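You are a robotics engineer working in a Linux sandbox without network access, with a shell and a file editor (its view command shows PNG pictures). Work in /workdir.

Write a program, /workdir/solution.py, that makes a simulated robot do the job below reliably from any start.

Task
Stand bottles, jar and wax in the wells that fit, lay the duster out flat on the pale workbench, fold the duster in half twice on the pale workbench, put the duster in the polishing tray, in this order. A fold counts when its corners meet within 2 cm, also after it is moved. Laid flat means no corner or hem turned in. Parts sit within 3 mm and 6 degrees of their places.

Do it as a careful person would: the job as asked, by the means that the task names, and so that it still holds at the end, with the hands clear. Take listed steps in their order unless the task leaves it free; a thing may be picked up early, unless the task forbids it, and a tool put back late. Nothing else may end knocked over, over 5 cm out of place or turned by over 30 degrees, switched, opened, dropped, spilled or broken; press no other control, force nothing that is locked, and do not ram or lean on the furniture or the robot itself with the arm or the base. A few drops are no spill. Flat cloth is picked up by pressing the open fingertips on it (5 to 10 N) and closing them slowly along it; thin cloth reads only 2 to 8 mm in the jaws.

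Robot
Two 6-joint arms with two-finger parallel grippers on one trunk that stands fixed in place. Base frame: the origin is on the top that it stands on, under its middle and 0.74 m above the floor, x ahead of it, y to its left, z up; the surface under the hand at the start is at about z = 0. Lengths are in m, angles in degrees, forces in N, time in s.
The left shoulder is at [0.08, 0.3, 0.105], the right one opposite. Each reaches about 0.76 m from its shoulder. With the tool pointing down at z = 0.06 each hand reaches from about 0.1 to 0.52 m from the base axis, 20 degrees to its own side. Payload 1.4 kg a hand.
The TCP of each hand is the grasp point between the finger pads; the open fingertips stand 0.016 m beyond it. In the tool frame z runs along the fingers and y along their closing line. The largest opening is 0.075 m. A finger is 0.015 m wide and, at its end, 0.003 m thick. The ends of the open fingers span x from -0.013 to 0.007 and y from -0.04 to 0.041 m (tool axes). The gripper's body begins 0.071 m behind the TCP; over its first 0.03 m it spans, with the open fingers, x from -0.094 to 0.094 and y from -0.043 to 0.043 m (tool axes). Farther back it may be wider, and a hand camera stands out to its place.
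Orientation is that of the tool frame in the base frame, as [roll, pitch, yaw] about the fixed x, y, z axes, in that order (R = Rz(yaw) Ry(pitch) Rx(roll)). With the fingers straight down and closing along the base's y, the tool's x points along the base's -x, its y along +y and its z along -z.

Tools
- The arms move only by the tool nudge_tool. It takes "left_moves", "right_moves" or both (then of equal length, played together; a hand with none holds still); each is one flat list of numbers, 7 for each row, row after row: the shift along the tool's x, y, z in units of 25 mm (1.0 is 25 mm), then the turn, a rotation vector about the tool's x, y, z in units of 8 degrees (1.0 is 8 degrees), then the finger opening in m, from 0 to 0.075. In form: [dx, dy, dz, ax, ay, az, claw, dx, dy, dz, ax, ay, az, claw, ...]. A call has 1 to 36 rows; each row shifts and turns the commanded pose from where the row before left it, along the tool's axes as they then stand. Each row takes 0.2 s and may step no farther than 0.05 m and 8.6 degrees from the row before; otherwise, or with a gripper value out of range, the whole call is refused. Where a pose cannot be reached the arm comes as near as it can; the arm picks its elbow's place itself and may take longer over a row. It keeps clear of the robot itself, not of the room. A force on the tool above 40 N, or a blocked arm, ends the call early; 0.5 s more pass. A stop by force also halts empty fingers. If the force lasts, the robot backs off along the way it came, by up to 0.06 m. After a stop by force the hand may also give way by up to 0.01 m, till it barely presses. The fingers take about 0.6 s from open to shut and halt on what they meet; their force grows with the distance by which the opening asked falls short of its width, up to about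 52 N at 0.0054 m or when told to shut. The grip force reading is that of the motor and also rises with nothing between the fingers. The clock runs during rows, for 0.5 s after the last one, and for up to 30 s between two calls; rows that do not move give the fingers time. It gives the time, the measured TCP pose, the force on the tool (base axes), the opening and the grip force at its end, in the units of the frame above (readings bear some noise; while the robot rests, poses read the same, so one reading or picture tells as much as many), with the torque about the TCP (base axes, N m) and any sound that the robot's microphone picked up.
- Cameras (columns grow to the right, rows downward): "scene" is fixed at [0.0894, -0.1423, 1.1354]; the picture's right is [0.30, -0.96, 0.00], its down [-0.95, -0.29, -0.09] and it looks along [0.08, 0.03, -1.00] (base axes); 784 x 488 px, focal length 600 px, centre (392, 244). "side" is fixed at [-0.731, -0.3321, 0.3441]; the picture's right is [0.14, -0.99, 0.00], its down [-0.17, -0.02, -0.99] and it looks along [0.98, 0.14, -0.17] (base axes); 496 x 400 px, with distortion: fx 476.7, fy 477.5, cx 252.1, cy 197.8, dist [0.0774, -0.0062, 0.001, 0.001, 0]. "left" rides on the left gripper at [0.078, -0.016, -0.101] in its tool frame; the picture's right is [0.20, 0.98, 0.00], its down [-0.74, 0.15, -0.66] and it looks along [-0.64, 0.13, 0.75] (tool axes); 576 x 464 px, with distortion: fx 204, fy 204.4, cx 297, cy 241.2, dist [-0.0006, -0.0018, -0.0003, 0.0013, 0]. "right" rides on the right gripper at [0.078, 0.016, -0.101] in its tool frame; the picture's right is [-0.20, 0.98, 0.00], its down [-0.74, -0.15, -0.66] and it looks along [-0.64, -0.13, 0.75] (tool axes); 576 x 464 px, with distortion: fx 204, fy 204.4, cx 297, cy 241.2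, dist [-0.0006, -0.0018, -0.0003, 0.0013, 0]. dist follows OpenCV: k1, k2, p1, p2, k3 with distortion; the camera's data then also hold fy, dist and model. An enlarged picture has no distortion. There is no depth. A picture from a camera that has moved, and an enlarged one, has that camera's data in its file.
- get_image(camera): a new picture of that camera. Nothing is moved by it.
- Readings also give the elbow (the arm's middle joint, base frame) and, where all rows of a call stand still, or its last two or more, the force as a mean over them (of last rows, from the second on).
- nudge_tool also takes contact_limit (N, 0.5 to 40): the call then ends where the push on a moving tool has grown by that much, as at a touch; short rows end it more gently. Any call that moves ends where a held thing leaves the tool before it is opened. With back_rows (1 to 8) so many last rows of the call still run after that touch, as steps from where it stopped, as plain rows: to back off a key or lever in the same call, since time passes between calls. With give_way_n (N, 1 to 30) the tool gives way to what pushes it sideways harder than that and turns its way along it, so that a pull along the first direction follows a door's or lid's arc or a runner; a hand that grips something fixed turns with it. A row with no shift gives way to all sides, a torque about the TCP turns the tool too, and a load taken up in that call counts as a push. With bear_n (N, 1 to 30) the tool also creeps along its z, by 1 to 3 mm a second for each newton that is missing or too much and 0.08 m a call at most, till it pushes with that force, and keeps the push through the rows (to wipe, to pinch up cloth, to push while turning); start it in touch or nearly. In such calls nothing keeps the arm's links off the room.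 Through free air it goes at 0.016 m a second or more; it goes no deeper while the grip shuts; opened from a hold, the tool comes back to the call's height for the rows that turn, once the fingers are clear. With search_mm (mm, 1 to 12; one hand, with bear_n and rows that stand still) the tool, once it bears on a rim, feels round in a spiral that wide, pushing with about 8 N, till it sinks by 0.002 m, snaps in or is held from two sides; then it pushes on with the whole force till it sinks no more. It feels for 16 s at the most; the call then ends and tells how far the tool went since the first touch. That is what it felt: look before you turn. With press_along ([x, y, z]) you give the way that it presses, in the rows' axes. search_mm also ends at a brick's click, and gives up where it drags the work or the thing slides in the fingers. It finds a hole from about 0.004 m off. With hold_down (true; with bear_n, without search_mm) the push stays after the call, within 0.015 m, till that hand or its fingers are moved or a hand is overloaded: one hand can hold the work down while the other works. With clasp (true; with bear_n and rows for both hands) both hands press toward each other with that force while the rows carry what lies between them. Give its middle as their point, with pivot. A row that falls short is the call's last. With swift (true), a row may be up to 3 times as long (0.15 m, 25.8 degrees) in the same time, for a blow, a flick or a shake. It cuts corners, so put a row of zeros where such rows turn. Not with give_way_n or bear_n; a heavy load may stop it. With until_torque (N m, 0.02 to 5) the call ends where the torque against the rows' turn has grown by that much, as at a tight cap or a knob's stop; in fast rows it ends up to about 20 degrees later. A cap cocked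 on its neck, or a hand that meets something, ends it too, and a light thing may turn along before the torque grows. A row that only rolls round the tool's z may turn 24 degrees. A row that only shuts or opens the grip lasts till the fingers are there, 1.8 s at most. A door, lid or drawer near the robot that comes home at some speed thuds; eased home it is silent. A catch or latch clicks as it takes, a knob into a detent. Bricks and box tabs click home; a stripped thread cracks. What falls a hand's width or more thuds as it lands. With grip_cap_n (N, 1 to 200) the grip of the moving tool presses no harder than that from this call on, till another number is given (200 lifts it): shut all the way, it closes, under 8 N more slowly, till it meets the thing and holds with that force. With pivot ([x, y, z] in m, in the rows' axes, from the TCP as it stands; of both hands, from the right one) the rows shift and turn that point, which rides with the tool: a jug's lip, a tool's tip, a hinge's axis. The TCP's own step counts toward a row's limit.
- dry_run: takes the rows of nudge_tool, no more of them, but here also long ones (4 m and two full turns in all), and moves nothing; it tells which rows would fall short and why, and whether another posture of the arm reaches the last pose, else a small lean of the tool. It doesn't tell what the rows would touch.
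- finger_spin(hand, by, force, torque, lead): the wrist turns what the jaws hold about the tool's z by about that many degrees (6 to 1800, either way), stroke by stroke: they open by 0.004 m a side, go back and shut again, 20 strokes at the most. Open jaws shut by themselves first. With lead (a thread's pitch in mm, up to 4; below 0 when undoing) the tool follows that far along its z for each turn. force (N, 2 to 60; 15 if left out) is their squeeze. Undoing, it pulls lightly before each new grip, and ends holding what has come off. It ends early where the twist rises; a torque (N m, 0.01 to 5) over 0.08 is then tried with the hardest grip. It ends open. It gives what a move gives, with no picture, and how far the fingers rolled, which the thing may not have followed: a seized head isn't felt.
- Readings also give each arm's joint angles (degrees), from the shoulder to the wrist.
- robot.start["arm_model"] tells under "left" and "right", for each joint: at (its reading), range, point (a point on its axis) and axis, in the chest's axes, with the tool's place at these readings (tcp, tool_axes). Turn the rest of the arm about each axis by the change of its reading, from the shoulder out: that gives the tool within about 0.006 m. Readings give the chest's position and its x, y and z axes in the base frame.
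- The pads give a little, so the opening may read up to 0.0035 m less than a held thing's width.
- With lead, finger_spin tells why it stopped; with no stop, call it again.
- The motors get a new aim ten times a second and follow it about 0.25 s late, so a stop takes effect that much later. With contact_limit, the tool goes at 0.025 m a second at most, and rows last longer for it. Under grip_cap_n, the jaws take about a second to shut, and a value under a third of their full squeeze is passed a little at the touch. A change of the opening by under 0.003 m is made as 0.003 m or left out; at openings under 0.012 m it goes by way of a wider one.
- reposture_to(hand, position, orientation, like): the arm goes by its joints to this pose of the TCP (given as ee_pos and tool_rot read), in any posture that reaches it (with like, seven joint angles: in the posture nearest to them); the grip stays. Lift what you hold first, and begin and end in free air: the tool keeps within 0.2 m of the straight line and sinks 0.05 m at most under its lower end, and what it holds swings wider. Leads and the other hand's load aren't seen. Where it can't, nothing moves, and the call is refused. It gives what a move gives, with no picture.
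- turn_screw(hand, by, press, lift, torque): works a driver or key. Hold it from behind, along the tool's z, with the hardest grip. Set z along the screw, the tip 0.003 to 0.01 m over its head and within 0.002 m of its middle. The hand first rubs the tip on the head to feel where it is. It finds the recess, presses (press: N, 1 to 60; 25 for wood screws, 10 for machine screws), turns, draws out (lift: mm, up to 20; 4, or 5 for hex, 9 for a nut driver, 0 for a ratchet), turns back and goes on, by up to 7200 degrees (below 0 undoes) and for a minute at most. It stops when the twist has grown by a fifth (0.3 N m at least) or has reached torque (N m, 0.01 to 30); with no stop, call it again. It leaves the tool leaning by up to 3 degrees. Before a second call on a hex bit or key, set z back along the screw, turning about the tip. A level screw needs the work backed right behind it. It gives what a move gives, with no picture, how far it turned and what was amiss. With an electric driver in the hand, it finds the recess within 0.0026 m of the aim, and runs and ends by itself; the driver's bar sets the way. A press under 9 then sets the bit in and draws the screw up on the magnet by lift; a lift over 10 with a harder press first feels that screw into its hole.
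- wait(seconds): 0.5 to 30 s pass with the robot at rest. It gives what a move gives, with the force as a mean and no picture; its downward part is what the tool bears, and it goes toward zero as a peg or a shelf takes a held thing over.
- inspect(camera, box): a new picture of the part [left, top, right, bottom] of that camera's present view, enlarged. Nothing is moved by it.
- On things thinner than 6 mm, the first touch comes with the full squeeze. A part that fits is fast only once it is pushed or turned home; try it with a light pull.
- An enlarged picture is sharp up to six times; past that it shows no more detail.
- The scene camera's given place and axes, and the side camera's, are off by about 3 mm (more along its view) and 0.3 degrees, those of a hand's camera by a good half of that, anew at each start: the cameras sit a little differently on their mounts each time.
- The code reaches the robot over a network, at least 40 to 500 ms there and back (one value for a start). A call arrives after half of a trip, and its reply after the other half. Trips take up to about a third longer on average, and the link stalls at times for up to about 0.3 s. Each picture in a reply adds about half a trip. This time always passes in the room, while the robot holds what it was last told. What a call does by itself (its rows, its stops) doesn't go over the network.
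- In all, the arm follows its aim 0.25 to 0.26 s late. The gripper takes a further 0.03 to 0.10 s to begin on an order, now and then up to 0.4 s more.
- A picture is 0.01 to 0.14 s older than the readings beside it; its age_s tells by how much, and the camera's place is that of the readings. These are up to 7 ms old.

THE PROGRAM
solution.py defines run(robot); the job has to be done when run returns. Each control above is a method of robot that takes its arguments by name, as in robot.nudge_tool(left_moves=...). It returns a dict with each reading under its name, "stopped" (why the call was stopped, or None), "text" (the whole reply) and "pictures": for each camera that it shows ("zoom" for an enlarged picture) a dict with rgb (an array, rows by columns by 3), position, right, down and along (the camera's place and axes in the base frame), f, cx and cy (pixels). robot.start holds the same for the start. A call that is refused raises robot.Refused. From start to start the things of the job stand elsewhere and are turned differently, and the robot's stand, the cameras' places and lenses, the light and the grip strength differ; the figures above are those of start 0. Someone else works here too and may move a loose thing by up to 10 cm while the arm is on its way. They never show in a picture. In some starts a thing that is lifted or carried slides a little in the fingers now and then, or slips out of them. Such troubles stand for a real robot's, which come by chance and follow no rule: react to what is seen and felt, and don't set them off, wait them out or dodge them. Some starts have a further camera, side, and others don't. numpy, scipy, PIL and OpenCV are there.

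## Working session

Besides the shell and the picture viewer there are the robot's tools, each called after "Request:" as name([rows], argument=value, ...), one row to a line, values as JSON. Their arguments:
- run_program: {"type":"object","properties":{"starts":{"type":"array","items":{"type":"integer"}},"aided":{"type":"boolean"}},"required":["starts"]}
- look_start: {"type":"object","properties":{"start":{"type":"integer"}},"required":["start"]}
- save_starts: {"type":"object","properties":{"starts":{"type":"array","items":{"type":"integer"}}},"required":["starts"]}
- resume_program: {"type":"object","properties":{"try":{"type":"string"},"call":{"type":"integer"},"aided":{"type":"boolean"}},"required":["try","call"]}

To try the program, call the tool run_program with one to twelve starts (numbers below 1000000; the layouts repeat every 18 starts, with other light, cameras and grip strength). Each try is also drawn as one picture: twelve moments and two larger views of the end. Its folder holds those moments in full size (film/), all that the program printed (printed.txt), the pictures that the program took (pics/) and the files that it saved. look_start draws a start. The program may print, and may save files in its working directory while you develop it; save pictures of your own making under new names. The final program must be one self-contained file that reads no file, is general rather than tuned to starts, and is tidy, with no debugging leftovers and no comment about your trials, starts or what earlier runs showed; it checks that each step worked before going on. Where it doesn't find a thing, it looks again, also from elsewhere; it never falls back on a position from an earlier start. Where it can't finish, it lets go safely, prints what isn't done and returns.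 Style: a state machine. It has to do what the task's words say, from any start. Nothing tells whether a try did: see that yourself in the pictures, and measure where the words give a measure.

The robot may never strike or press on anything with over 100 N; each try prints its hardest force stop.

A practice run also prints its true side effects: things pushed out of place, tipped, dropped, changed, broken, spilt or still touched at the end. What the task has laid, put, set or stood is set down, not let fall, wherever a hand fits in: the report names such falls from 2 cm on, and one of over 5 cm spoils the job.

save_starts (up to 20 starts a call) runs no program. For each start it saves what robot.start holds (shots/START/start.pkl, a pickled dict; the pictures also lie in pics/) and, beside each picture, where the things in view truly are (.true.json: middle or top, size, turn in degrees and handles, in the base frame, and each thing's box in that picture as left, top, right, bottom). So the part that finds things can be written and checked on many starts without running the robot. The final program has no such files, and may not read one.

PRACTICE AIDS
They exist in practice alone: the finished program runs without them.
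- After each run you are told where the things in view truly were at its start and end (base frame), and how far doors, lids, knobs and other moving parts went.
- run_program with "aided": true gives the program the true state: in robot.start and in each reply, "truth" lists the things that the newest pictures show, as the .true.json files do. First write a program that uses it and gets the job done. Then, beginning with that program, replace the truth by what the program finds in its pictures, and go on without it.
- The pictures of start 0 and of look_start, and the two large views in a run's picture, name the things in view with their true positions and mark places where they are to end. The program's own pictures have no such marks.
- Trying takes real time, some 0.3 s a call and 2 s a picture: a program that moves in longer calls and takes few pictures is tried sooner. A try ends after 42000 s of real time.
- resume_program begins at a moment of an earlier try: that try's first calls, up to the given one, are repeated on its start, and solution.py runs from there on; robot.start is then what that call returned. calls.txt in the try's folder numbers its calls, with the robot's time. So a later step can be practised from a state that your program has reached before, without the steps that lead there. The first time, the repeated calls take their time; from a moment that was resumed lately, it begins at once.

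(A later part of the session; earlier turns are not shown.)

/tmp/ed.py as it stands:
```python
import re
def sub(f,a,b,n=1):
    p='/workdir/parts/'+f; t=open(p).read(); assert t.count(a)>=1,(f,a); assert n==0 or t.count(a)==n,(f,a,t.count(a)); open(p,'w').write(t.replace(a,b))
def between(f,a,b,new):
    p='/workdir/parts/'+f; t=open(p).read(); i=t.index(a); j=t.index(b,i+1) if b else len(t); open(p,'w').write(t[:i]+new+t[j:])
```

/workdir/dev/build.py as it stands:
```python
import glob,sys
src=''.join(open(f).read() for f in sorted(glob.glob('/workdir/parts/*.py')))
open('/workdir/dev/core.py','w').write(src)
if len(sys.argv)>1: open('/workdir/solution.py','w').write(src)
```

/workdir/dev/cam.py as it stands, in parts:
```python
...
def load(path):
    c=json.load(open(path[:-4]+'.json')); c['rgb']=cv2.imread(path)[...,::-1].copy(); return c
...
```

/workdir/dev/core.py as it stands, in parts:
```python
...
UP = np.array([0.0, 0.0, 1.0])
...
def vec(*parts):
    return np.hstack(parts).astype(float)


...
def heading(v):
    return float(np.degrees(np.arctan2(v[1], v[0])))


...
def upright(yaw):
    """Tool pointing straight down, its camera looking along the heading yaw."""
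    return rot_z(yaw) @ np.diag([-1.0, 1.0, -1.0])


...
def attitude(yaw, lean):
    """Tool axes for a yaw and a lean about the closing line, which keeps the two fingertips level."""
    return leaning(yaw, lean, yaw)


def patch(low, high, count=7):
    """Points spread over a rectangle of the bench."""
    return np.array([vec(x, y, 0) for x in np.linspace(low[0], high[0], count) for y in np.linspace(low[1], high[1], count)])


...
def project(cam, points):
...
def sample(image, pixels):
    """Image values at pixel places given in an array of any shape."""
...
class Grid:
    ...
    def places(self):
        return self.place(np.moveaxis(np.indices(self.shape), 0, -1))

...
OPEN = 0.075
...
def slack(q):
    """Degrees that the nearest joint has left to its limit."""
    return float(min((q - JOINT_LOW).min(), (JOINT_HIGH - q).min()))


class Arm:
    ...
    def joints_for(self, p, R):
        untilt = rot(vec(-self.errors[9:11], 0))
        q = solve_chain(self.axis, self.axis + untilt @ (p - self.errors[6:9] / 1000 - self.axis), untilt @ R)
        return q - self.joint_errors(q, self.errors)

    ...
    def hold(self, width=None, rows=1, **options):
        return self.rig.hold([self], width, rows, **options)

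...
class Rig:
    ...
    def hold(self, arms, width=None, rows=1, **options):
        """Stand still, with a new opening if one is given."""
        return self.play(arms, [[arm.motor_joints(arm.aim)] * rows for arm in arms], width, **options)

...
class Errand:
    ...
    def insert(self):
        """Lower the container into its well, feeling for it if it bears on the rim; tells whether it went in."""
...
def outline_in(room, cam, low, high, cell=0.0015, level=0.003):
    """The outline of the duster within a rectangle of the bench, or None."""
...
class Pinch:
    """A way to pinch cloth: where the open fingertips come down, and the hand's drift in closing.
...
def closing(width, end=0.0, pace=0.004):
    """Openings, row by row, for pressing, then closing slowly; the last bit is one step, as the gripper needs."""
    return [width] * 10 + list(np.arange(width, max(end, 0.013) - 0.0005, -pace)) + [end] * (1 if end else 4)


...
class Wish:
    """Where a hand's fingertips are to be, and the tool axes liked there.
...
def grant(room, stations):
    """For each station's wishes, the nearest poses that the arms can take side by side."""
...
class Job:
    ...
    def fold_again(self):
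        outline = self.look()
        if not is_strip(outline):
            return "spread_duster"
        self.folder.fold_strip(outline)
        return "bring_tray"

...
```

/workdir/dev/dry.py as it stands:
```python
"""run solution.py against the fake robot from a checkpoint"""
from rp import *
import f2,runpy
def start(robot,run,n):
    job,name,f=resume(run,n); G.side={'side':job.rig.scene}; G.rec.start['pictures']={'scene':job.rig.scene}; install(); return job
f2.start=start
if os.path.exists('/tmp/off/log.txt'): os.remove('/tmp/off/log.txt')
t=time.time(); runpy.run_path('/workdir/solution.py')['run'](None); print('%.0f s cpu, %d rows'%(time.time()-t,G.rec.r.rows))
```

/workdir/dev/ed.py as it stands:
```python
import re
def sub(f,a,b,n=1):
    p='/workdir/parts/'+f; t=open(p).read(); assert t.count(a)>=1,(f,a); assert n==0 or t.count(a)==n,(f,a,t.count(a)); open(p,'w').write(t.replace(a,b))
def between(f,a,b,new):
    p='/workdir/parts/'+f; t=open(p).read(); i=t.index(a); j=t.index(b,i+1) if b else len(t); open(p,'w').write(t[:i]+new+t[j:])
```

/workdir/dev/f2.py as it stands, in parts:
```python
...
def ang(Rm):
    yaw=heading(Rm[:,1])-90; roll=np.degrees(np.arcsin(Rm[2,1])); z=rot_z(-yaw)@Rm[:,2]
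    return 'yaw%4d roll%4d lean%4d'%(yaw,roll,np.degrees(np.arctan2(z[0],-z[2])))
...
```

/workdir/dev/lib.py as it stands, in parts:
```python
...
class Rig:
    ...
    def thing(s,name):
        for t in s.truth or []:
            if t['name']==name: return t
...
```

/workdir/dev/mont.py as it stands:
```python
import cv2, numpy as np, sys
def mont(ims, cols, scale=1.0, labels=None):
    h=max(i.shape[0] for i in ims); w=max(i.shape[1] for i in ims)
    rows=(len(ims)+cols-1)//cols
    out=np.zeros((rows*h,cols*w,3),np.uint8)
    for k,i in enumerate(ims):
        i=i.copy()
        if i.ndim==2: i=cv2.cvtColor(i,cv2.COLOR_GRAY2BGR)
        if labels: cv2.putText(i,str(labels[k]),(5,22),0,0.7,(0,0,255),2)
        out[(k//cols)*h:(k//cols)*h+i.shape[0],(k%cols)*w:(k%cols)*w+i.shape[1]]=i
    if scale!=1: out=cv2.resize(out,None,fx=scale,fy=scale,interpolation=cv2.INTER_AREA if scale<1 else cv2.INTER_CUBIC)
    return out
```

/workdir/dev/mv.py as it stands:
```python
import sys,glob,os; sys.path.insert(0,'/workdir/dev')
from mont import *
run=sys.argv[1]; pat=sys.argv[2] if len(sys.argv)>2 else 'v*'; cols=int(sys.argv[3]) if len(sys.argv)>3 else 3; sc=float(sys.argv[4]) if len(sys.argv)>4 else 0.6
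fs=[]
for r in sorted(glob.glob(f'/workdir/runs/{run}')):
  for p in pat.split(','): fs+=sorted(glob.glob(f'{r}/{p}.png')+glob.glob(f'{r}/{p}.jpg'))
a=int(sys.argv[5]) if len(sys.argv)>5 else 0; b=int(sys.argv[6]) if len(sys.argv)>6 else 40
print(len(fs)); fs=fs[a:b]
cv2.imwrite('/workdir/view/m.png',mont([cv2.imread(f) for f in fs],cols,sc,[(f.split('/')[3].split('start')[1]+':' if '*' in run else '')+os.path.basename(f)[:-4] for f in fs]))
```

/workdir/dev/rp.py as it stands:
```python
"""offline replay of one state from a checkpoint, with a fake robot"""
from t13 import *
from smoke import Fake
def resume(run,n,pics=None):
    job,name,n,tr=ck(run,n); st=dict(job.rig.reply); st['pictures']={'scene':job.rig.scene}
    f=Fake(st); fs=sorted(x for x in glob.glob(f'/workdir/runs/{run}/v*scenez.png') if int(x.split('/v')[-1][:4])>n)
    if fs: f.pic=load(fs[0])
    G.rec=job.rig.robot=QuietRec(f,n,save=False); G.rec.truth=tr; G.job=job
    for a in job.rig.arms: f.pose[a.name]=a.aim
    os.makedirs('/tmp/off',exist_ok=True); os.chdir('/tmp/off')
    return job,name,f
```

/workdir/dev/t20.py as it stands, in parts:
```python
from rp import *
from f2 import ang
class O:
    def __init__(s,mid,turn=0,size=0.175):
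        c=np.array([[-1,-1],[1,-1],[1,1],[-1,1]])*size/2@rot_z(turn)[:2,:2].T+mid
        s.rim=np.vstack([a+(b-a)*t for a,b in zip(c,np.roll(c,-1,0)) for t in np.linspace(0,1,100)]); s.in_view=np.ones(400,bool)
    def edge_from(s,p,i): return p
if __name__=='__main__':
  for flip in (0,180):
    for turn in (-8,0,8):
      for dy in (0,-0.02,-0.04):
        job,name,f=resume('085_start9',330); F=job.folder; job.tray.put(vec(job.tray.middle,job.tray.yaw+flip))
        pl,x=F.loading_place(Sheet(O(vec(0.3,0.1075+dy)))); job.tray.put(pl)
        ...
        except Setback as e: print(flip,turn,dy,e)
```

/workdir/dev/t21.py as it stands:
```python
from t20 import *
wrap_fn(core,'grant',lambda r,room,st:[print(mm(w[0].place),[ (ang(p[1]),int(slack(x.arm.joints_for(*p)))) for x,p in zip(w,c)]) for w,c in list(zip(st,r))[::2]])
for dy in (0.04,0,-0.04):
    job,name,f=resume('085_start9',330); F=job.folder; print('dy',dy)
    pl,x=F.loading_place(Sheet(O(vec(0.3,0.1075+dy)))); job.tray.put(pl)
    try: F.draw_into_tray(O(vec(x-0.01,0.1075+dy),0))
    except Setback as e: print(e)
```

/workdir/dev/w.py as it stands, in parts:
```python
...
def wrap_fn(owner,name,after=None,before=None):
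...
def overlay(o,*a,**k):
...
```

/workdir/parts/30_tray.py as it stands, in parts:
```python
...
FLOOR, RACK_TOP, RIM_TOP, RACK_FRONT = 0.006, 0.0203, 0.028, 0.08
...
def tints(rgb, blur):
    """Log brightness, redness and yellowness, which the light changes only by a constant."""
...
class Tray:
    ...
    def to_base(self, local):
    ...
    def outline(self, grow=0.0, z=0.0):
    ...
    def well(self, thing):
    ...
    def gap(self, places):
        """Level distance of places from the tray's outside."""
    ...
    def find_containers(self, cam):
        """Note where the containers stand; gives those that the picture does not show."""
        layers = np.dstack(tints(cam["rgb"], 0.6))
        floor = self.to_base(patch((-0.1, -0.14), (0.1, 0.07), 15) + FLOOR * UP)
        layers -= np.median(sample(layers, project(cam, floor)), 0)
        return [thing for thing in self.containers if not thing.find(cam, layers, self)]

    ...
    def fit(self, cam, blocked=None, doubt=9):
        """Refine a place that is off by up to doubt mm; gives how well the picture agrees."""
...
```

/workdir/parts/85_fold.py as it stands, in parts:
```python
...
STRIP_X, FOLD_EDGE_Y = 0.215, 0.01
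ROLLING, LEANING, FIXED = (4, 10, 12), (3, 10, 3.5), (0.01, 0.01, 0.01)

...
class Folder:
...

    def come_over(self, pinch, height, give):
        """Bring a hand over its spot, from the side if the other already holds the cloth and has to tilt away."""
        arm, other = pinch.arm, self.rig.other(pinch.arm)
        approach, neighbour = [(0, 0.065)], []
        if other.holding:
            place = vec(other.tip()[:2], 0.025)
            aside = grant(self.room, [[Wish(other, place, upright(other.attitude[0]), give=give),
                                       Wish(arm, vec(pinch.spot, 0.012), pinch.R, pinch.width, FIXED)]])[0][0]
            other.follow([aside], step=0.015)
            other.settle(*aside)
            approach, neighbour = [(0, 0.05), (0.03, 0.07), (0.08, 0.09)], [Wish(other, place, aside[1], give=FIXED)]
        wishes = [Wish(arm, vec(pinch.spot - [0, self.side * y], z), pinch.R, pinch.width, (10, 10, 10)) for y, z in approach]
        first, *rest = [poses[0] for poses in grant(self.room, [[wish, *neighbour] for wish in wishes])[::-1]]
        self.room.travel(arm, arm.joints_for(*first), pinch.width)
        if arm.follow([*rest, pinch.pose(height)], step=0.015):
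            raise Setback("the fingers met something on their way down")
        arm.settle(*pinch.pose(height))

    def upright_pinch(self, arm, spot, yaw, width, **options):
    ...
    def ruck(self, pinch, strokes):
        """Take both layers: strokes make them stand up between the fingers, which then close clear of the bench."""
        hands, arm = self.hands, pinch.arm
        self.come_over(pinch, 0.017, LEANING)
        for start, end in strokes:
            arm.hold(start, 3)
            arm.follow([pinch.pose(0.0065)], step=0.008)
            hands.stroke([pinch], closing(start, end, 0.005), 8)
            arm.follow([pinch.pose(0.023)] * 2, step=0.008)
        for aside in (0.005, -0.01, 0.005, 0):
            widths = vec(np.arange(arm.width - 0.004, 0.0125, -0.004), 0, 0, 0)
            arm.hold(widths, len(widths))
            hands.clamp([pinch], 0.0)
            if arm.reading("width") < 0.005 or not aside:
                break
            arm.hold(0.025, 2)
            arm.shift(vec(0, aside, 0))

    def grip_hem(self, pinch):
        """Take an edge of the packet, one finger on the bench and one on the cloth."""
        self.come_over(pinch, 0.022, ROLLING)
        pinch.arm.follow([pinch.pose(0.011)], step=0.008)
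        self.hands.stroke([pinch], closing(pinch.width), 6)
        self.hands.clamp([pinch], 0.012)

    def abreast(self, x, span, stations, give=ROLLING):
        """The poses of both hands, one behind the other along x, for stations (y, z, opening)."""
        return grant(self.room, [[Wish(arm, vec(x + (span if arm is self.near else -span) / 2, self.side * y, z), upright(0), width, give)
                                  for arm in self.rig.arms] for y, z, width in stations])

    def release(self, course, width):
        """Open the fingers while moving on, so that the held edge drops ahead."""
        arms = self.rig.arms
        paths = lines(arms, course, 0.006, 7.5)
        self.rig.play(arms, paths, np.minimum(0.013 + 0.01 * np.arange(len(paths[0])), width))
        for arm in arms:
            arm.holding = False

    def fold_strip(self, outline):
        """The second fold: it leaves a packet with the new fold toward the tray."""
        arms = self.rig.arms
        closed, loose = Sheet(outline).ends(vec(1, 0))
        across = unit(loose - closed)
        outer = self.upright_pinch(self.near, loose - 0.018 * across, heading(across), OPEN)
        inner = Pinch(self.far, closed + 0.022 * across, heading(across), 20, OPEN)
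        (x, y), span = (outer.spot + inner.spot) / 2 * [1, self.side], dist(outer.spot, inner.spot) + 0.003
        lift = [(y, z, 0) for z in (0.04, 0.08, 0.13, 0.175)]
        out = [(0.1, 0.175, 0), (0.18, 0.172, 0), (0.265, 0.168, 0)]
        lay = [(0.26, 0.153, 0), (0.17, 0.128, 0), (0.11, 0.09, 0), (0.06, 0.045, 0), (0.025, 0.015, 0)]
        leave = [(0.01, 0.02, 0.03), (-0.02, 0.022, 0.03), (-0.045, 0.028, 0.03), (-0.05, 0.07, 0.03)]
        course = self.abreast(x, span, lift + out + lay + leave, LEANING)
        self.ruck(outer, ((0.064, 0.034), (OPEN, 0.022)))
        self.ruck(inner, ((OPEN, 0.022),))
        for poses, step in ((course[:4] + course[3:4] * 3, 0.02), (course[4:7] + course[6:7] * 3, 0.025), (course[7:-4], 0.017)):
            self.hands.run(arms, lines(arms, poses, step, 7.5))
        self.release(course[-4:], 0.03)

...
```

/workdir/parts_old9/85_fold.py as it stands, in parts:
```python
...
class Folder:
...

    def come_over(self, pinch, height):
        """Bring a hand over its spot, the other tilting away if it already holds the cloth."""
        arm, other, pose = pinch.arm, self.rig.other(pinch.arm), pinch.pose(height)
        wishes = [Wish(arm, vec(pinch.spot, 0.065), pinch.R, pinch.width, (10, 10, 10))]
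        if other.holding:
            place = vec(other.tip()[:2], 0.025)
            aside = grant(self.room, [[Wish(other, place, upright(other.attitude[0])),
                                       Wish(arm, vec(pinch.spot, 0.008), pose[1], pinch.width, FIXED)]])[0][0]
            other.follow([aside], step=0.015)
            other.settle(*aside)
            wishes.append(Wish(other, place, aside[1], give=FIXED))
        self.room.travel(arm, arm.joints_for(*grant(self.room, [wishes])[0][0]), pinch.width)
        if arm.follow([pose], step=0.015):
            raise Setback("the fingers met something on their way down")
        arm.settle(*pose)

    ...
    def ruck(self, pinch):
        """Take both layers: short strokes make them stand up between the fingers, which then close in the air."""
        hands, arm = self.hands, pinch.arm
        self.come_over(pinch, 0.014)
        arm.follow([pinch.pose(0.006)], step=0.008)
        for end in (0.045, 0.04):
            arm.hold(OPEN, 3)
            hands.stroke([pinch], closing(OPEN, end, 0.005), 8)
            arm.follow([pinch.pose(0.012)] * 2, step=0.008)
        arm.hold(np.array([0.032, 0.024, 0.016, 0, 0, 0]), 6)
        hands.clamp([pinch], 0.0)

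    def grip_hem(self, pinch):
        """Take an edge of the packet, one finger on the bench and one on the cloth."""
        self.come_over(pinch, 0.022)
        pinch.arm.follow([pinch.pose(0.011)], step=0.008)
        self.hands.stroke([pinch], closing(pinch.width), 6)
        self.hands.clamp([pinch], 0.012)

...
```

```bash
cd /workdir; cat > /tmp/e4.py <<'EOF'
import sys; sys.path.insert(0,'/workdir/dev')
from ed import *
between('30_tray.py','        floor = self.to_base(patch((-0.1, -0.14)','        return [thing for thing in self.containers if not thing.find','''        floor = sample(layers, project(cam, self.to_base(patch((-0.108, -0.148), (0.108, 0.075), 25) + FLOOR * UP)))
        layers -= np.median(floor[floor[:, 2] < np.percentile(floor[:, 2], 15) + 0.15], 0)
''')
sub('85_fold.py','pinch.spot - [0, self.side * y]','pinch.spot + [0, arm.side * y]')
sub('85_fold.py','''        for start, end in strokes:
            arm.hold(start, 3)
''','''        for end in strokes:
            arm.hold(OPEN, 3)
''')
sub('85_fold.py','closing(start, end, 0.005), 8)','closing(OPEN, end, 0.005), 8)')
sub('85_fold.py','''        self.ruck(outer, ((0.064, 0.034), (OPEN, 0.022)))
        self.ruck(inner, ((OPEN, 0.022),))
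''','''        self.ruck(inner, (0.045, 0.022))
        self.ruck(outer, (0.022,))
''')
EOF
python3 /tmp/e4.py; python3 dev/build.py; cat > dev/t22.py <<'EOF'
from t20 import *
job,name,f=resume('091_start9',438); c=load('/workdir/runs/091_start9/v0441_scenez.png'); tray=job.tray; room=job.room
print(tray.fit(c,None,20),tray.find_containers(c),[mm(t.foot-tray.well(t)) for t in tray.containers])
o=outline_in(room,c,tray.outline().min(0)[:2]-.03,tray.outline().max(0)[:2]+.03,level=0.01); overlay(o); print(open('log.txt').readlines()[-1])
r=tints(o.rgb,.7)[2]; print(np.percentile(r[o.mask],[5,50]),np.percentile(r[~o.mask&(tray.gap(o.grid.places())==0)],[5,50,95]),np.median(r[tray.gap(o.grid.places())>0]))
job,name,f=resume('085_start9',330)
wrap_fn(core,'grant',lambda r,room,st:[print(mm(w[0].place),[ (ang(p[1]),int(slack(x.arm.joints_for(*p)))) for x,p in zip(w,c)]) for w,c in list(zip(st,r))[::2]])
job.fold_again()
EOF
dev/py dev/t22.py
```

```text
0.9436619718309859 [] ['[0,0,0]', '[0,0,0]', '[-1,0,0]', '[0,0,0]']
438 see [[399,-76,7],[391,-77,7],[415,-100,7],[405,-94,12]] 0.26 top 0.029 share 0.26 [174,191,187,177] stray 18 whole 0 [8, 28, 19, 33, 22, 12]

[0.714 0.865] [-0.172  0.296  0.389] 0.21929026
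[363,25,40] [('yaw   4 roll -10 lean -14', 5), ('yaw   0 roll   2 lean  30', 35)]
[363,25,130] [('yaw   5 roll -17 lean  -4', 5), ('yaw   0 roll   0 lean  51', 19)]
[363,100,175] [('yaw   5 roll -26 lean  -1', 5), ('yaw   3 roll   4 lean  52', 13)]
[363,265,168] [('yaw  -3 roll  -8 lean  11', 5), ('yaw  40 roll   8 lean  73', 39)]
[363,170,128] [('yaw  -1 roll -11 lean   0', 5), ('yaw  19 roll   7 lean  57', 31)]
[363,60,45] [('yaw   0 roll  -5 lean  -9', 6), ('yaw   8 roll   5 lean  40', 42)]
[363,10,20] [('yaw   0 roll  -5 lean -10', 5), ('yaw   5 roll   4 lean  34', 48)]
[363,-45,28] [('yaw   3 roll  -8 lean  -7', 5), ('yaw   0 roll   0 lean  40', 39)]
[225,25,65] [('yaw   0 roll   0 lean  19', 21)]
[225,25,25] [('yaw -20 roll  53 lean -12', 16), ('yaw   0 roll   0 lean   0', 16)]
[361,26,50] [('yaw   0 roll   0 lean   0', 8), ('yaw -20 roll  53 lean -12', 16)]
[361,106,90] [('yaw   0 roll   0 lean   0', 6), ('yaw -20 roll  53 lean -12', 16)]
```

```bash
cd /workdir; cat > dev/t23.py <<'EOF'
from t20 import *
job,name,f=resume('085_start9',330); F=job.folder
st=[(0.025,0.04),(0.025,0.13),(0.025,0.175),(0.1,0.175),(0.18,0.172),(0.265,0.168),(0.17,0.128),(0.11,0.09),(0.06,0.045),(0.025,0.015),(-0.045,0.028)]
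for x in (0.294,):
  for gn,gf,l in (((3,8,4),(3,4,14),0),((3,8,4),(3,4,14),20),((3,6,6),(3,3,20),10)):
    print(x,gn,gf,l)
    try: C=grant(job.room,[[Wish(F.near,vec(x+.07,y,z),upright(0),0,gn),Wish(F.far,vec(x-.07,y,z),attitude(0,l),0,gf)] for y,z in st])
    except Setback as e: print(e); continue
    for s,c in zip(st,C): print(mm(s),[(ang(p[1]),int(slack(a.joints_for(*p)))) for a,p in zip((F.near,F.far),c)])
    print('aside',ang(grant(job.room,[[Wish(F.near,vec(x+.07,0.025,0.012),upright(0),OPEN,FIXED),Wish(F.far,vec(x-.07,0.025,0.025),attitude(0,l),0,gf)]])[0][1][1]))
EOF
dev/py dev/t23.py
```

```text
0.294 (3, 8, 4) (3, 4, 14) 0
[25,40] [('yaw   0 roll  -3 lean  -6', 5), ('yaw  -3 roll  48 lean  -4', 30)]
[25,130] [('yaw  -9 roll   0 lean  12', 5), ('yaw  -2 roll  56 lean  -2', 35)]
[25,175] [('yaw  -5 roll  -9 lean  14', 5), ('yaw   0 roll  51 lean   0', 46)]
[100,175] [('yaw  -5 roll  -9 lean  13', 7), ('yaw   0 roll  51 lean   0', 49)]
[180,172] [('yaw  -4 roll  -9 lean  12', 6), ('yaw   0 roll  51 lean   0', 44)]
[265,168] [('yaw  -3 roll  -5 lean  12', 5), ('yaw   0 roll  56 lean   0', 39)]
[170,128] [('yaw  -3 roll  -5 lean   6', 9), ('yaw   0 roll  53 lean   0', 44)]
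[110,90] [('yaw  -2 roll  -5 lean   5', 16), ('yaw   0 roll  52 lean   0', 45)]
[60,45] [('yaw  -2 roll  -5 lean   5', 23), ('yaw   0 roll  52 lean   0', 32)]
[25,15] [('yaw  -2 roll  -5 lean   5', 27), ('yaw   0 roll  51 lean   0', 24)]
[-45,28] [('yaw  -1 roll  -4 lean  -1', 6), ('yaw  -3 roll  49 lean  -6', 21)]
aside yaw  -6 roll  60 lean -12
0.294 (3, 8, 4) (3, 4, 14) 20
[25,40] [('yaw   1 roll  -8 lean -11', 5), ('yaw  17 roll  35 lean  36', 25)]
[25,130] [('yaw  -4 roll  -7 lean   7', 5), ('yaw  26 roll  49 lean  46', 29)]
[25,175] [('yaw  -5 roll  -9 lean  14', 5), ('yaw  24 roll  50 lean  44', 39)]
[100,175] [('yaw  -5 roll  -8 lean  13', 5), ('yaw  24 roll  51 lean  43', 49)]
[180,172] [('yaw  -4 roll  -7 lean  11', 5), ('yaw  24 roll  51 lean  44', 54)]
[265,168] [('yaw  -4 roll  -6 lean  12', 5), ('yaw  25 roll  53 lean  46', 51)]
[170,128] [('yaw  -4 roll  -6 lean   9', 12), ('yaw  25 roll  52 lean  46', 52)]
[110,90] [('yaw  -2 roll  -5 lean  -3', 6), ('yaw  22 roll  49 lean  41', 38)]
[60,45] [('yaw  -2 roll  -5 lean  -5', 10), ('yaw  21 roll  47 lean  40', 25)]
[25,15] [('yaw  -1 roll  -5 lean  -7', 11), ('yaw  20 roll  46 lean  39', 16)]
[-45,28] [('yaw   0 roll  -7 lean  -5', 5), ('yaw  21 roll  44 lean  39', 9)]
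aside yaw  30 roll  61 lean  59
0.294 (3, 6, 6) (3, 3, 20) 10
[25,40] [('yaw   0 roll  -5 lean  -2', 13), ('yaw  12 roll  53 lean  26', 20)]
[25,130] [('yaw  -1 roll -10 lean   4', 5), ('yaw  11 roll  50 lean  23', 37)]
[25,175] [('yaw  -2 roll -15 lean  10', 5), ('yaw   9 roll  46 lean  20', 49)]
[100,175] [('yaw  -2 roll -14 lean   9', 6), ('yaw  10 roll  47 lean  20', 54)]
[180,172] [('yaw  -2 roll  -9 lean  11', 5), ('yaw  12 roll  52 lean  24', 49)]
[265,168] [('yaw  -2 roll  -6 lean  11', 5), ('yaw  13 roll  55 lean  27', 45)]
[170,128] [('yaw  -2 roll  -6 lean   7', 11), ('yaw  13 roll  55 lean  27', 49)]
[110,90] [('yaw  -1 roll  -5 lean   0', 9), ('yaw  12 roll  53 lean  26', 40)]
[60,45] [('yaw   0 roll  -5 lean  -2', 14), ('yaw  12 roll  53 lean  26', 26)]
[25,15] [('yaw   0 roll  -5 lean  -2', 18), ('yaw  12 roll  53 lean  26', 18)]
[-45,28] [('yaw   0 roll  -5 lean  -2', 6), ('yaw  12 roll  53 lean  26', 12)]
aside yaw  20 roll  65 lean  45
```

```bash
cd /workdir; cat > /tmp/e5.py <<'EOF'
import sys; sys.path.insert(0,'/workdir/dev')
from ed import *
sub('85_fold.py','ROLLING, LEANING, FIXED = (4, 10, 12), (3, 10, 3.5), (0.01, 0.01, 0.01)','ROLLING, STEADY, FREE, FIXED = (3, 4, 14), (3, 8, 4), (10, 10, 10), (0.01, 0.01, 0.01)')
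sub('85_fold.py','lift + out + lay + leave, LEANING)','lift + out + lay + leave, STEADY)')
sub('85_fold.py','def come_over(self, pinch, height, give):','def come_over(self, pinch, height):')
sub('85_fold.py',', give=give)',')')
sub('85_fold.py','pinch.width, (10, 10, 10))','pinch.width, FREE)')
sub('85_fold.py','self.come_over(pinch, 0.017, LEANING)','self.come_over(pinch, 0.017)')
sub('85_fold.py','self.come_over(pinch, 0.022, ROLLING)','self.come_over(pinch, 0.022)')
between('85_fold.py','    def abreast(','    def release(','''    def abreast(self, x, span, stations, near_give=ROLLING):
        """The poses of both hands, one behind the other along x, for stations (y, z, opening)."""
        hands = [(arm, x + span / 2, near_give) if arm is self.near else (arm, x - span / 2, ROLLING) for arm in self.rig.arms]
        return grant(self.room, [[Wish(arm, vec(own_x, self.side * y, z), upright(0), width, give) for arm, own_x, give in hands]
                                 for y, z, width in stations])

''')
sub('85_fold.py','Pinch(self.far, closed + 0.022 * across, heading(across), 20, OPEN)','self.upright_pinch(self.far, closed + 0.022 * across, heading(across), OPEN)')
EOF
python3 /tmp/e5.py; python3 dev/build.py; dev/py dev/t22.py | tail -12;  dev/py dev/t21.py | tail -22; dev/py dev/t20.py | grep -v ok; dev/py dev/dry.py
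```

```text
[363,25,40] [('yaw   0 roll  -3 lean  -6', 5), ('yaw  -3 roll  48 lean  -5', 30)]
[363,25,130] [('yaw  -2 roll  -8 lean   6', 5), ('yaw   0 roll  49 lean   0', 42)]
[363,100,175] [('yaw  -4 roll -10 lean  12', 7), ('yaw   0 roll  51 lean   1', 49)]
[363,265,168] [('yaw  -3 roll  -5 lean  12', 5), ('yaw   0 roll  56 lean   0', 39)]
[363,170,128] [('yaw  -3 roll  -5 lean  10', 14), ('yaw   0 roll  55 lean   0', 43)]
[363,60,45] [('yaw  -1 roll  -4 lean  -2', 13), ('yaw  -3 roll  49 lean  -6', 35)]
[363,10,20] [('yaw  -1 roll  -3 lean  -5', 11), ('yaw  -3 roll  49 lean  -5', 26)]
[363,-45,28] [('yaw  -1 roll  -4 lean  -2', 5), ('yaw  -3 roll  49 lean  -5', 21)]
[225,25,65] [('yaw   0 roll   0 lean   0', 10)]
[225,25,25] [('yaw  -6 roll  60 lean -12', 20), ('yaw   0 roll   0 lean   0', 16)]
[361,26,50] [('yaw   0 roll   0 lean   0', 8), ('yaw  -6 roll  60 lean -12', 20)]
[361,106,90] [('yaw   0 roll   0 lean   0', 6), ('yaw  -6 roll  60 lean -12', 20)]
dy 0
[372,53,30] [('yaw  -1 roll -27 lean   0', 38), ('yaw  -1 roll  27 lean  -1', 51)]
[382,20,65] [('yaw  -1 roll -27 lean   0', 30), ('yaw  -1 roll  27 lean  -1', 42)]
[382,-77,65] [('yaw  -1 roll -27 lean   0', 28), ('yaw  -1 roll  27 lean  -1', 37)]
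[382,-173,65] [('yaw  -1 roll -30 lean   0', 5), ('yaw  -1 roll  25 lean  -1', 25)]
[382,-203,24] [('yaw  -1 roll -32 lean   1', 5), ('yaw  -1 roll  23 lean  -1', 32)]
[382,-223,50] [('yaw  -1 roll -38 lean   2', 9), ('yaw   0 roll  18 lean   0', 23)]
[371,31,65] [('yaw   0 roll   0 lean   0', 5)]
[371,50,25] [('yaw  -1 roll -49 lean   0', 33), ('yaw   0 roll   0 lean   0', 20)]
[238,31,50] [('yaw   0 roll   0 lean   0', 12), ('yaw  -1 roll -49 lean   0', 33)]
[238,-49,90] [('yaw   0 roll   0 lean   0', 9), ('yaw  -1 roll -49 lean   0', 33)]
dy -0.04
[372,13,30] [('yaw  -1 roll -27 lean   0', 39), ('yaw  -1 roll  27 lean  -1', 48)]
[382,-20,65] [('yaw  -1 roll -27 lean   0', 30), ('yaw  -1 roll  27 lean  -1', 41)]
[382,-116,65] [('yaw  -1 roll -27 lean   0', 24), ('yaw  -1 roll  27 lean  -1', 33)]
[382,-213,65] [('yaw  -1 roll -37 lean   1', 5), ('yaw   0 roll  19 lean   0', 20)]
[382,-243,24] [('yaw  -1 roll -39 lean   2', 5), ('yaw   0 roll  17 lean   0', 28)]
[382,-263,50] [('yaw   0 roll -45 lean   2', 7), ('yaw   0 roll  11 lean   0', 20)]
[371,-8,65] [('yaw   0 roll  -2 lean   2', 5)]
[371,10,25] [('yaw   0 roll -48 lean   0', 36), ('yaw   0 roll   0 lean   0', 23)]
[238,-8,50] [('yaw   0 roll   0 lean   0', 15), ('yaw   0 roll -48 lean   0', 36)]
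[238,-88,90] [('yaw   0 roll   0 lean   0', 10), ('yaw   0 roll -48 lean   0', 36)]
4 s cpu, 309 rows
```

Request:
resume_program(try="085_start9", call=330, aided=true)

```text
start 9: the program ran to its end; ended at 847 s after 125 calls; force stops 0; side effects: none; picture: runs/092_start9/film.png
truly, at the start (base frame, m): polishing tray middle [0.243, -0.012, 0.014], turned 29.0 degrees; shellac bottle middle [0.284, 0.028, 0.054], turned 29.0 degrees; oil bottle middle [0.244, -0.119, 0.046], turned 29.0 degrees; pumice jar middle [0.323, -0.065, 0.034], turned 29.0 degrees; wax stick middle [0.201, -0.029, 0.044], turned 29.0 degrees; duster middle [0.294, 0.571, 0.017], its own corners [[0.241, 0.458, 0.001], [0.215, 0.587, 0.001], [0.411, 0.645, 0.001], [0.406, 0.59, 0.001]], 27% lying open; pale workbench top [0.16, 0.345, 0.0], turned -90.0 degrees; polishing tray top [0.26, -0.043, 0.006], turned 29.0 degrees
truly, at the end (base frame, m): polishing tray middle [0.241, -0.008, 0.014], turned 28.0 degrees; shellac bottle middle [0.112, 0.055, 0.054], turned 13.0 degrees; oil bottle middle [0.16, 0.081, 0.046], turned 24.0 degrees; pumice jar middle [0.214, 0.11, 0.034], turned 32.0 degrees; wax stick middle [0.266, 0.137, 0.044], turned 39.0 degrees; duster middle [0.249, -0.056, 0.009], its own corners [[0.36, -0.1, 0.011], [0.359, -0.099, 0.01], [0.358, -0.105, 0.007], [0.356, -0.1, 0.014]], 27% lying open; pale workbench top [0.16, 0.345, 0.0], turned -90.0 degrees; polishing tray top [0.258, -0.04, 0.006], turned 28.0 degrees
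```

```bash
cd /workdir; cut -c1-230 runs/092_start9/log.txt; cat runs/092_start9/printed.txt | tail -5; python3 dev/mv.py 092_start9 'v03[3-8]*sidez,o03[4-9]*,o04*' 5 0.62
```

```text
330 == fold_again t=629 wall 4 cpu 0
333 see [[374,205,1],[373,-152,1],[374,-155,4],[374,199,6]] 0.51 top 0.006 share 0.50 [176,356,176,354] stray 5 whole 1 [357, 360, 7, 4, 351, 354]
341     stroke w 0.0198 z 200 len [349,346] d [-1,6] [-1,3]
346     stroke w 0.0198 z 200 len [332,328] d [-2,6] [-1,2]
351   ruck [0.0198, 0.0026] ['[290,340,200]', '[226,24,18]'] [[336,193,1],[340,-140,1],[340,-142,4],[337,187,6]] [333, 335, 7, 3, 327, 329]
361     stroke w 0.0208 z 0 len [291,278] d [-2,13] [-3,0]
366   ruck [0.0029, 0.0026] ['[362,25,17]', '[227,24,25]'] [[357,176,1],[347,-118,1],[349,-119,3],[360,164,4]] [294, 295, 12, 3, 282, 283]
368   run [0.0029, 0.0026] ['[361,26,168]', '[227,24,174]'] [[347,26,5],[350,26,12],[360,13,15],[352,32,20]] [7, 20, 16, 16, 10, 21]
370   run [0.0029, 0.0026] ['[359,264,163]', '[223,262,171]'] [[343,265,1],[348,267,7],[356,253,10],[350,278,16]] [8, 19, 21, 16, 14, 26]
372   run [0.0029, 0.0026] ['[361,29,13]', '[225,26,16]'] [[366,180,1],[369,169,1],[374,162,1],[369,169,6]] [11, 19, 12, 8, 5, 9]
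373   laid [0.0029, 0.0026] ['[361,29,13]', '[225,26,16]'] [[366,180,1],[369,169,1],[374,162,1],[369,169,6]] [11, 19, 12, 8, 5, 9]
375   released [0.0298, 0.0301] ['[364,-50,62]', '[224,-49,71]'] [[366,182,1],[369,170,1],[374,163,1],[369,170,7]] [12, 20, 13, 8, 6, 10]
375 == bring_tray t=721 wall 373 cpu 5
378 see [[366,182,1],[369,170,1],[374,163,1],[369,170,7]] 0.27 top 0.018 share 0.25 [171,178,180,177] stray 8 whole 1 [12, 20, 13, 8, 6, 10]
405 slid [282,-152] 90 front 0.563
405 == stow_duster t=766 wall 413 cpu 7
407 see [[366,182,1],[369,170,1],[374,163,1],[369,170,7]] 0.27 top 0.018 share 0.25 [170,178,180,177] stray 8 whole 1 [12, 20, 13, 8, 6, 10]
413     stroke w 0.0029 z 9 len [8,6] d [0,8] [-4,6]
416   grip_hem [0.0029, 0.0237] ['[350,34,16]', '[517,-220,300]'] [[370,175,1],[370,168,1],[375,161,1],[371,168,7]] [6, 14, 9, 8, 6, 10]
426     stroke w 0.0029 z 26 len [3,3] d [0,6] [-5,6]
429   grip_hem [0.0029, 0.0029] ['[351,34,26]', '[220,31,6]'] [[378,159,2],[376,156,1],[381,150,1],[378,153,8]] [3, 9, 8, 7, 7, 8]
431   run [0.0029, 0.0029] ['[383,-219,31]', '[254,-218,21]'] [[414,-91,10],[413,-92,9],[418,-95,7],[413,-96,14]] [1, 6, 6, 6, 6, 8]
432   laid [0.0029, 0.0029] ['[383,-219,31]', '[254,-218,21]'] [[414,-92,10],[413,-92,9],[418,-95,7],[413,-96,14]] [1, 5, 5, 6, 6, 8]
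434   released [0.0266, 0.0266] ['[382,-239,93]', '[253,-239,85]'] [[414,-92,10],[413,-92,9],[418,-95,7],[413,-96,14]] [1, 5, 5, 6, 6, 8]
434 == return_tray t=817 wall 599 cpu 12
437 wells ['[0,0]', '[0,0]', '[0,0]', '[1,0]'] [282,-152] 90
438 see [[414,-92,10],[413,-92,9],[418,-95,7],[413,-96,14]] 0.26 top 0.02 share 0.25 [173,177,180,179] stray 5 whole 1 [1, 5, 5, 6, 6, 8]
452 slid [245,-7] 28 front 0.563
452 == return_tray t=845 wall 672 cpu 14
453 wells ['[0,0]', '[0,1]', '[0,1]', '[0,0]'] [245,-7] 28
455 see [[360,-100,11],[359,-99,10],[358,-105,7],[356,-100,14]] 0.27 top 0.019 share 0.25 [175,177,181,178] stray 5 whole 1 [1, 6, 5, 6, 5, 8]
455 end
14
```

View /workdir/view/m.png

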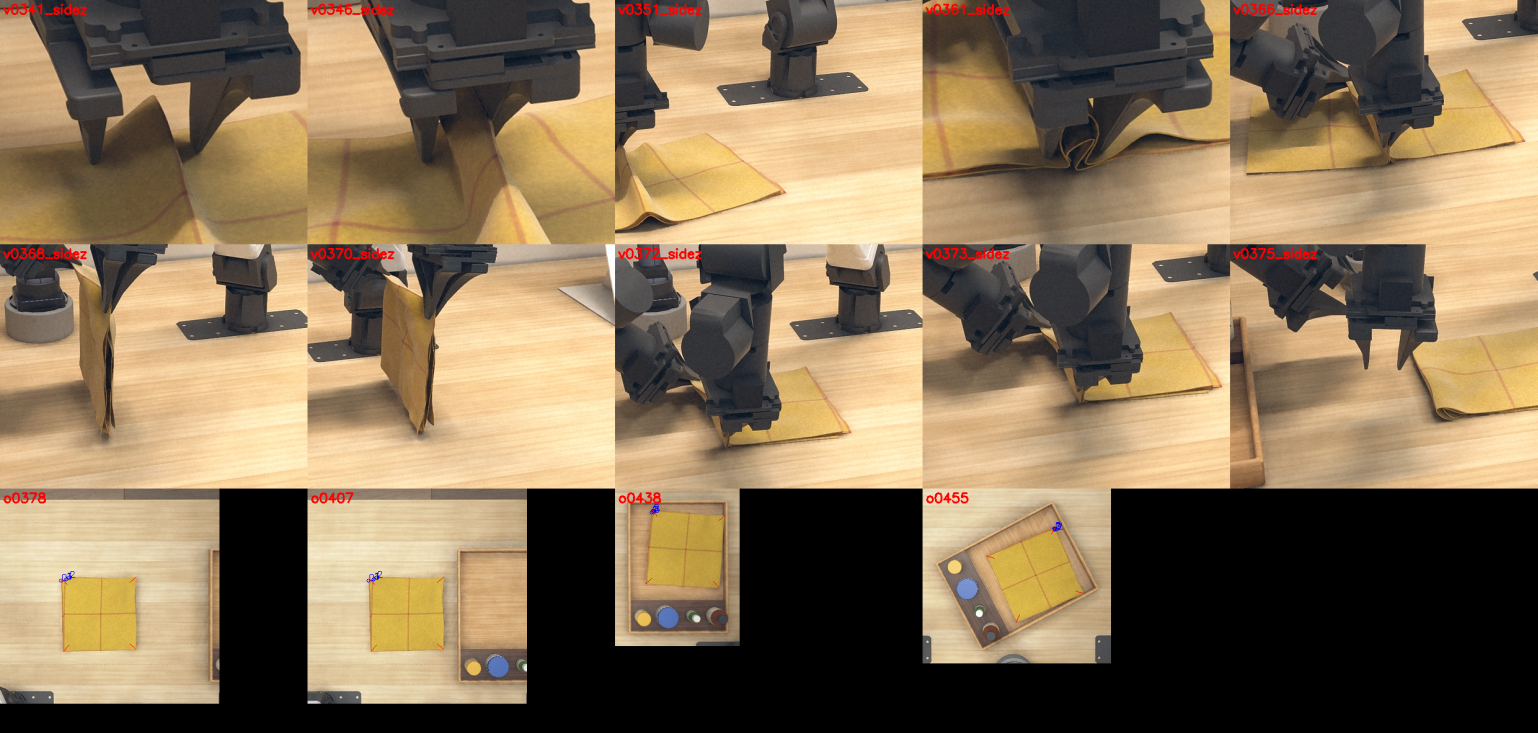

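```bash
cd /workdir
ls runs | grep -E "^08[45]"; grep -h -E "insert|errand|top" runs/085_start*/log.txt | grep -v "see" | cut -c1-100; sed -n 1,60p runs/085_start1/log.txt | cut -c1-200 | grep -v top
```

```text
084_start0
084_start1
084_start10
084_start11
084_start2
084_start3
084_start4
084_start5
084_start6
084_start7
084_start8
084_start9
085_start0
085_start1
085_start3
085_start9
64 errand shellac bottle left 24 [ -85. -107.] 2
69   top [-2,2] 0.86
78    ! stopped in row 4 (left hand): the force on the tool changed by as much as was asked; the com
81   insert True [-4,-9,0] 0.0372
85 errand pumice jar right 0 [138.  65.] 2
91   top [2,-3] 0.94
98   insert True [0,1,1] 0.0479
102 errand wax stick left 12 [-69. -93.] 3
108   top [0,1] 0.69
116    ! stopped in row 2 (left hand): the force on the tool changed by as much as was asked; the co
119   insert False [13,-12,23] 0.0311
121    ! stopped in row 5 (left hand): the force on the tool changed by as much as was asked; the co
125 errand wax stick left 12 [-70. -69.] 3
130   top [0,0] 0.47
139    ! stopped in row 3 (left hand): the force on the tool changed by as much as was asked; the co
141    ! the left tool went since the first touch: [-0.002, -0.0045, -0.0144] | stopped in row 5 (le
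141   insert True [-2,-4,1] 0.0308
145 errand oil bottle right 0 [130.  67.] 2
150   top [1,-2] 0.86
160   insert True [-1,1,1] 0.0238
179    ! stopped in row 3 (left hand): the held thing left the tool; the commanded pose is now the m
64 errand shellac bottle right 12 [40. 35.] 2
68   top [0,1] 0.86
75   insert True [0,0,-3] 0.0374
79 errand pumice jar right 12 [94. 95.] 2
85   top [0,4] 0.75
94   insert True [-1,-12,4] 0.0481
103   top [1,0] 0.89
103   top [1,0] 0.92
107   top [1,-1] 0.78
107   top [1,1] 0.86
114   top [-1,0] 0.72
114   top [1,0] 0.69
118   top [1,-1] 0.67
118   top [1,1] 0.81
125   top [0,0] 0.83
125   top [0,0] 0.83
129   top [1,0] 0.67
129   top [0,2] 0.92
136   top [0,-1] 0.83
136   top [-1,0] 0.69
140   top [1,0] 0.72
140   top [0,2] 0.92
147   top [0,-1] 0.89
147   top [-1,0] 0.75
151   top [1,-1] 0.69
151   top [0,2] 0.75
158   top [0,0] 0.83
158   top [0,0] 0.86
162   top [1,-1] 0.64
162   top [0,2] 0.94
169   top [0,0] 0.94
169   top [0,-1] 0.78
173   top [1,-1] 0.72
173   top [0,3] 0.83
180   top [1,-1] 0.81
180   top [-1,0] 0.83
184   top [1,0] 0.75
184   top [1,2] 0.97
191   top [1,0] 0.81
191   top [-1,0] 0.81
195   top [1,-1] 0.75
195   top [1,1] 0.94
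202   top [1,-1] 0.83
202   top [1,0] 0.72
206   top [1,-1] 0.83
206   top [0,2] 0.83
213   top [0,0] 0.81
213   top [0,0] 0.81
217   top [1,0] 0.72
217   top [0,2] 0.83
224   top [-1,0] 0.72
224   top [-1,0] 0.78
228   top [1,0] 0.72
228   top [0,2] 0.69
235   top [1,0] 0.89
235   top [-1,0] 0.81
239   top [1,0] 0.64
239   top [0,2] 0.92
246   top [0,-1] 0.86
246   top [0,0] 0.83
250   top [1,-1] 0.78
250   top [1,2] 0.89
63 errand shellac bottle left 12 [-41. -45.] 2
68   top [1,1] 0.86
78   insert True [1,0,0] 0.0374
82 errand pumice jar left 24 [-55. -51.] 2
87   top [2,0] 0.97
97   insert True [0,-1,-3] 0.0476
101 errand wax stick left 12 [-26. -20.] 3
105   top [0,1] 0.81
115   insert True [0,0,-2] 0.0309
119 errand oil bottle left 24 [-29.  20.] 2
126   top [4,-1] 0.69
136   insert True [-1,0,-3] 0.0239
64 errand shellac bottle left 12 [-72. -77.] 2
69   top [-1,0] 0.69
76   insert True [-1,0,-1] 0.0371
80 errand pumice jar left 12 [-54. -51.] 2
85   top [-2,-2] 1.00
96   insert True [1,0,1] 0.0477
100 errand wax stick left 12 [-36. -16.] 3
105   top [-1,-1] 0.83
114    ! stopped in row 4 (left hand): the force on the tool changed by as much as was asked; the co
116   insert True [1,-3,-2] 0.031
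120 errand oil bottle right 12 [37. 37.] 2
125   top [0,-3] 0.75
133   insert True [-1,0,0] 0.0237
0 == survey t=0 wall 0 cpu 0
4 wells ['[-163,58]', '[-71,189]', '[97,145]', '[-41,208]'] [248,-4] 196
4 == calibrate t=9 wall 17 cpu 5
62 == stand_containers t=91 wall 96 cpu 13
64 wells ['[-163,58]', '[-71,189]', '[97,144]', '[-41,208]'] [248,-4] 196
64 errand shellac bottle right 12 [40. 35.] 2
75   insert True [0,0,-3] 0.0374
77 == stand_containers t=118 wall 123 cpu 14
79 wells ['[0,0]', '[-71,189]', '[97,144]', '[-41,208]'] [248,-4] 196
79 errand pumice jar right 12 [94. 95.] 2
94   insert True [-1,-12,4] 0.0481
96 == stand_containers t=147 wall 154 cpu 15
107   XX Setback('not seen standing: pumice jar') < find_containers < stand_containers
107 == stand_containers t=167 wall 173 cpu 17
118   XX Setback('not seen standing: pumice jar') < find_containers < stand_containers
118 == stand_containers t=187 wall 194 cpu 19
129   XX Setback('not seen standing: pumice jar') < find_containers < stand_containers
129 == stand_containers t=208 wall 215 cpu 21
140   XX Setback('not seen standing: pumice jar') < find_containers < stand_containers
140 == stand_containers t=229 wall 236 cpu 24
151   XX Setback('not seen standing: pumice jar') < find_containers < stand_containers
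151 == stand_containers t=250 wall 257 cpu 26
162   XX Setback('not seen standing: pumice jar') < find_containers < stand_containers
162 == stand_containers t=272 wall 278 cpu 28
173   XX Setback('not seen standing: pumice jar') < find_containers < stand_containers
173 == stand_containers t=292 wall 298 cpu 31
```

```bash
cd /workdir; sed -n 84,98p runs/085_start1/calls.txt | cut -c1-260; echo; sed -n 76,82p runs/085_start0/calls.txt | cut -c1-260; sed -n 112,122p runs/085_start0/calls.txt | cut -c1-260; grep -E "^(78|116|121|139|141|179) " runs/085_start0/log.txt | cut -c1-330; ls runs/085_start1 | head -40 | tr '\n' ' '; python3 dev/mv.py 085_start1 'v0085*,v0098*,v0103*,v0107*' 4 0.8
```

```text
84 127.9 s nudge_tool
85 128.2 s get_image
86 131.0 s nudge_tool
87 131.9 s nudge_tool
88 134.4 s nudge_tool
89 138.3 s nudge_tool
90 139.3 s nudge_tool
91 140.2 s nudge_tool
92 141.1 s nudge_tool
93 142.7 s nudge_tool
94 144.4 s nudge_tool
95 145.7 s nudge_tool
96 147.3 s nudge_tool
97 150.1 s nudge_tool
98 150.3 s inspect

76 119.2 s nudge_tool
77 120.2 s nudge_tool
78 121.7 s nudge_tool
79 123.5 s nudge_tool
80 140.5 s nudge_tool
81 157.5 s nudge_tool
82 158.9 s nudge_tool
112 217.3 s nudge_tool
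113 218.3 s nudge_tool
114 219.3 s nudge_tool
115 220.3 s nudge_tool
116 221.5 s nudge_tool
117 223.4 s nudge_tool
118 240.4 s nudge_tool
119 257.4 s nudge_tool
120 262.8 s nudge_tool
121 264.6 s nudge_tool
122 265.9 s nudge_tool
78    ! stopped in row 4 (left hand): the force on the tool changed by as much as was asked; the commanded pose now lies on the row's line, as far along as the tool got
116    ! stopped in row 2 (left hand): the force on the tool changed by as much as was asked; the commanded pose now lies on the row's line, as far along as the tool got
121    ! stopped in row 5 (left hand): the force on the tool changed by as much as was asked; the commanded pose now lies on the row's line, as far along as the tool got
139    ! stopped in row 3 (left hand): the force on the tool changed by as much as was asked; the commanded pose now lies on the row's line, as far along as the tool got
141    ! the left tool went since the first touch: [-0.002, -0.0045, -0.0144] | stopped in row 5 (left hand): it sank and bears again, or is held from two sides; the commanded pose is now the measured one
141   insert True [-2,-4,1] 0.0308
179    ! stopped in row 3 (left hand): the held thing left the tool; the commanded pose is now the measured one
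calls.txt ck0000.pkl ck0004.pkl ck0062.pkl ck0077.pkl ck0096.pkl ck0107.pkl ck0118.pkl ck0129.pkl ck0140.pkl ck0151.pkl ck0162.pkl ck0173.pkl ck0184.pkl ck0195.pkl ck0206.pkl ck0217.pkl ck0228.pkl ck0239.pkl film.png log.txt printed.txt solution.py v0001_scene.json v0001_scene.png v0004_scenez.json v0004_scenez.png v0005_scenez.json v0005_scenez.png v0008_left.json v0008_left.png v0011_left.json v0011_left.png v0014_left.json v0014_left.png v0017_left.json v0017_left.png v0020_left.json v0020_left.png v0023_left.json 4
```

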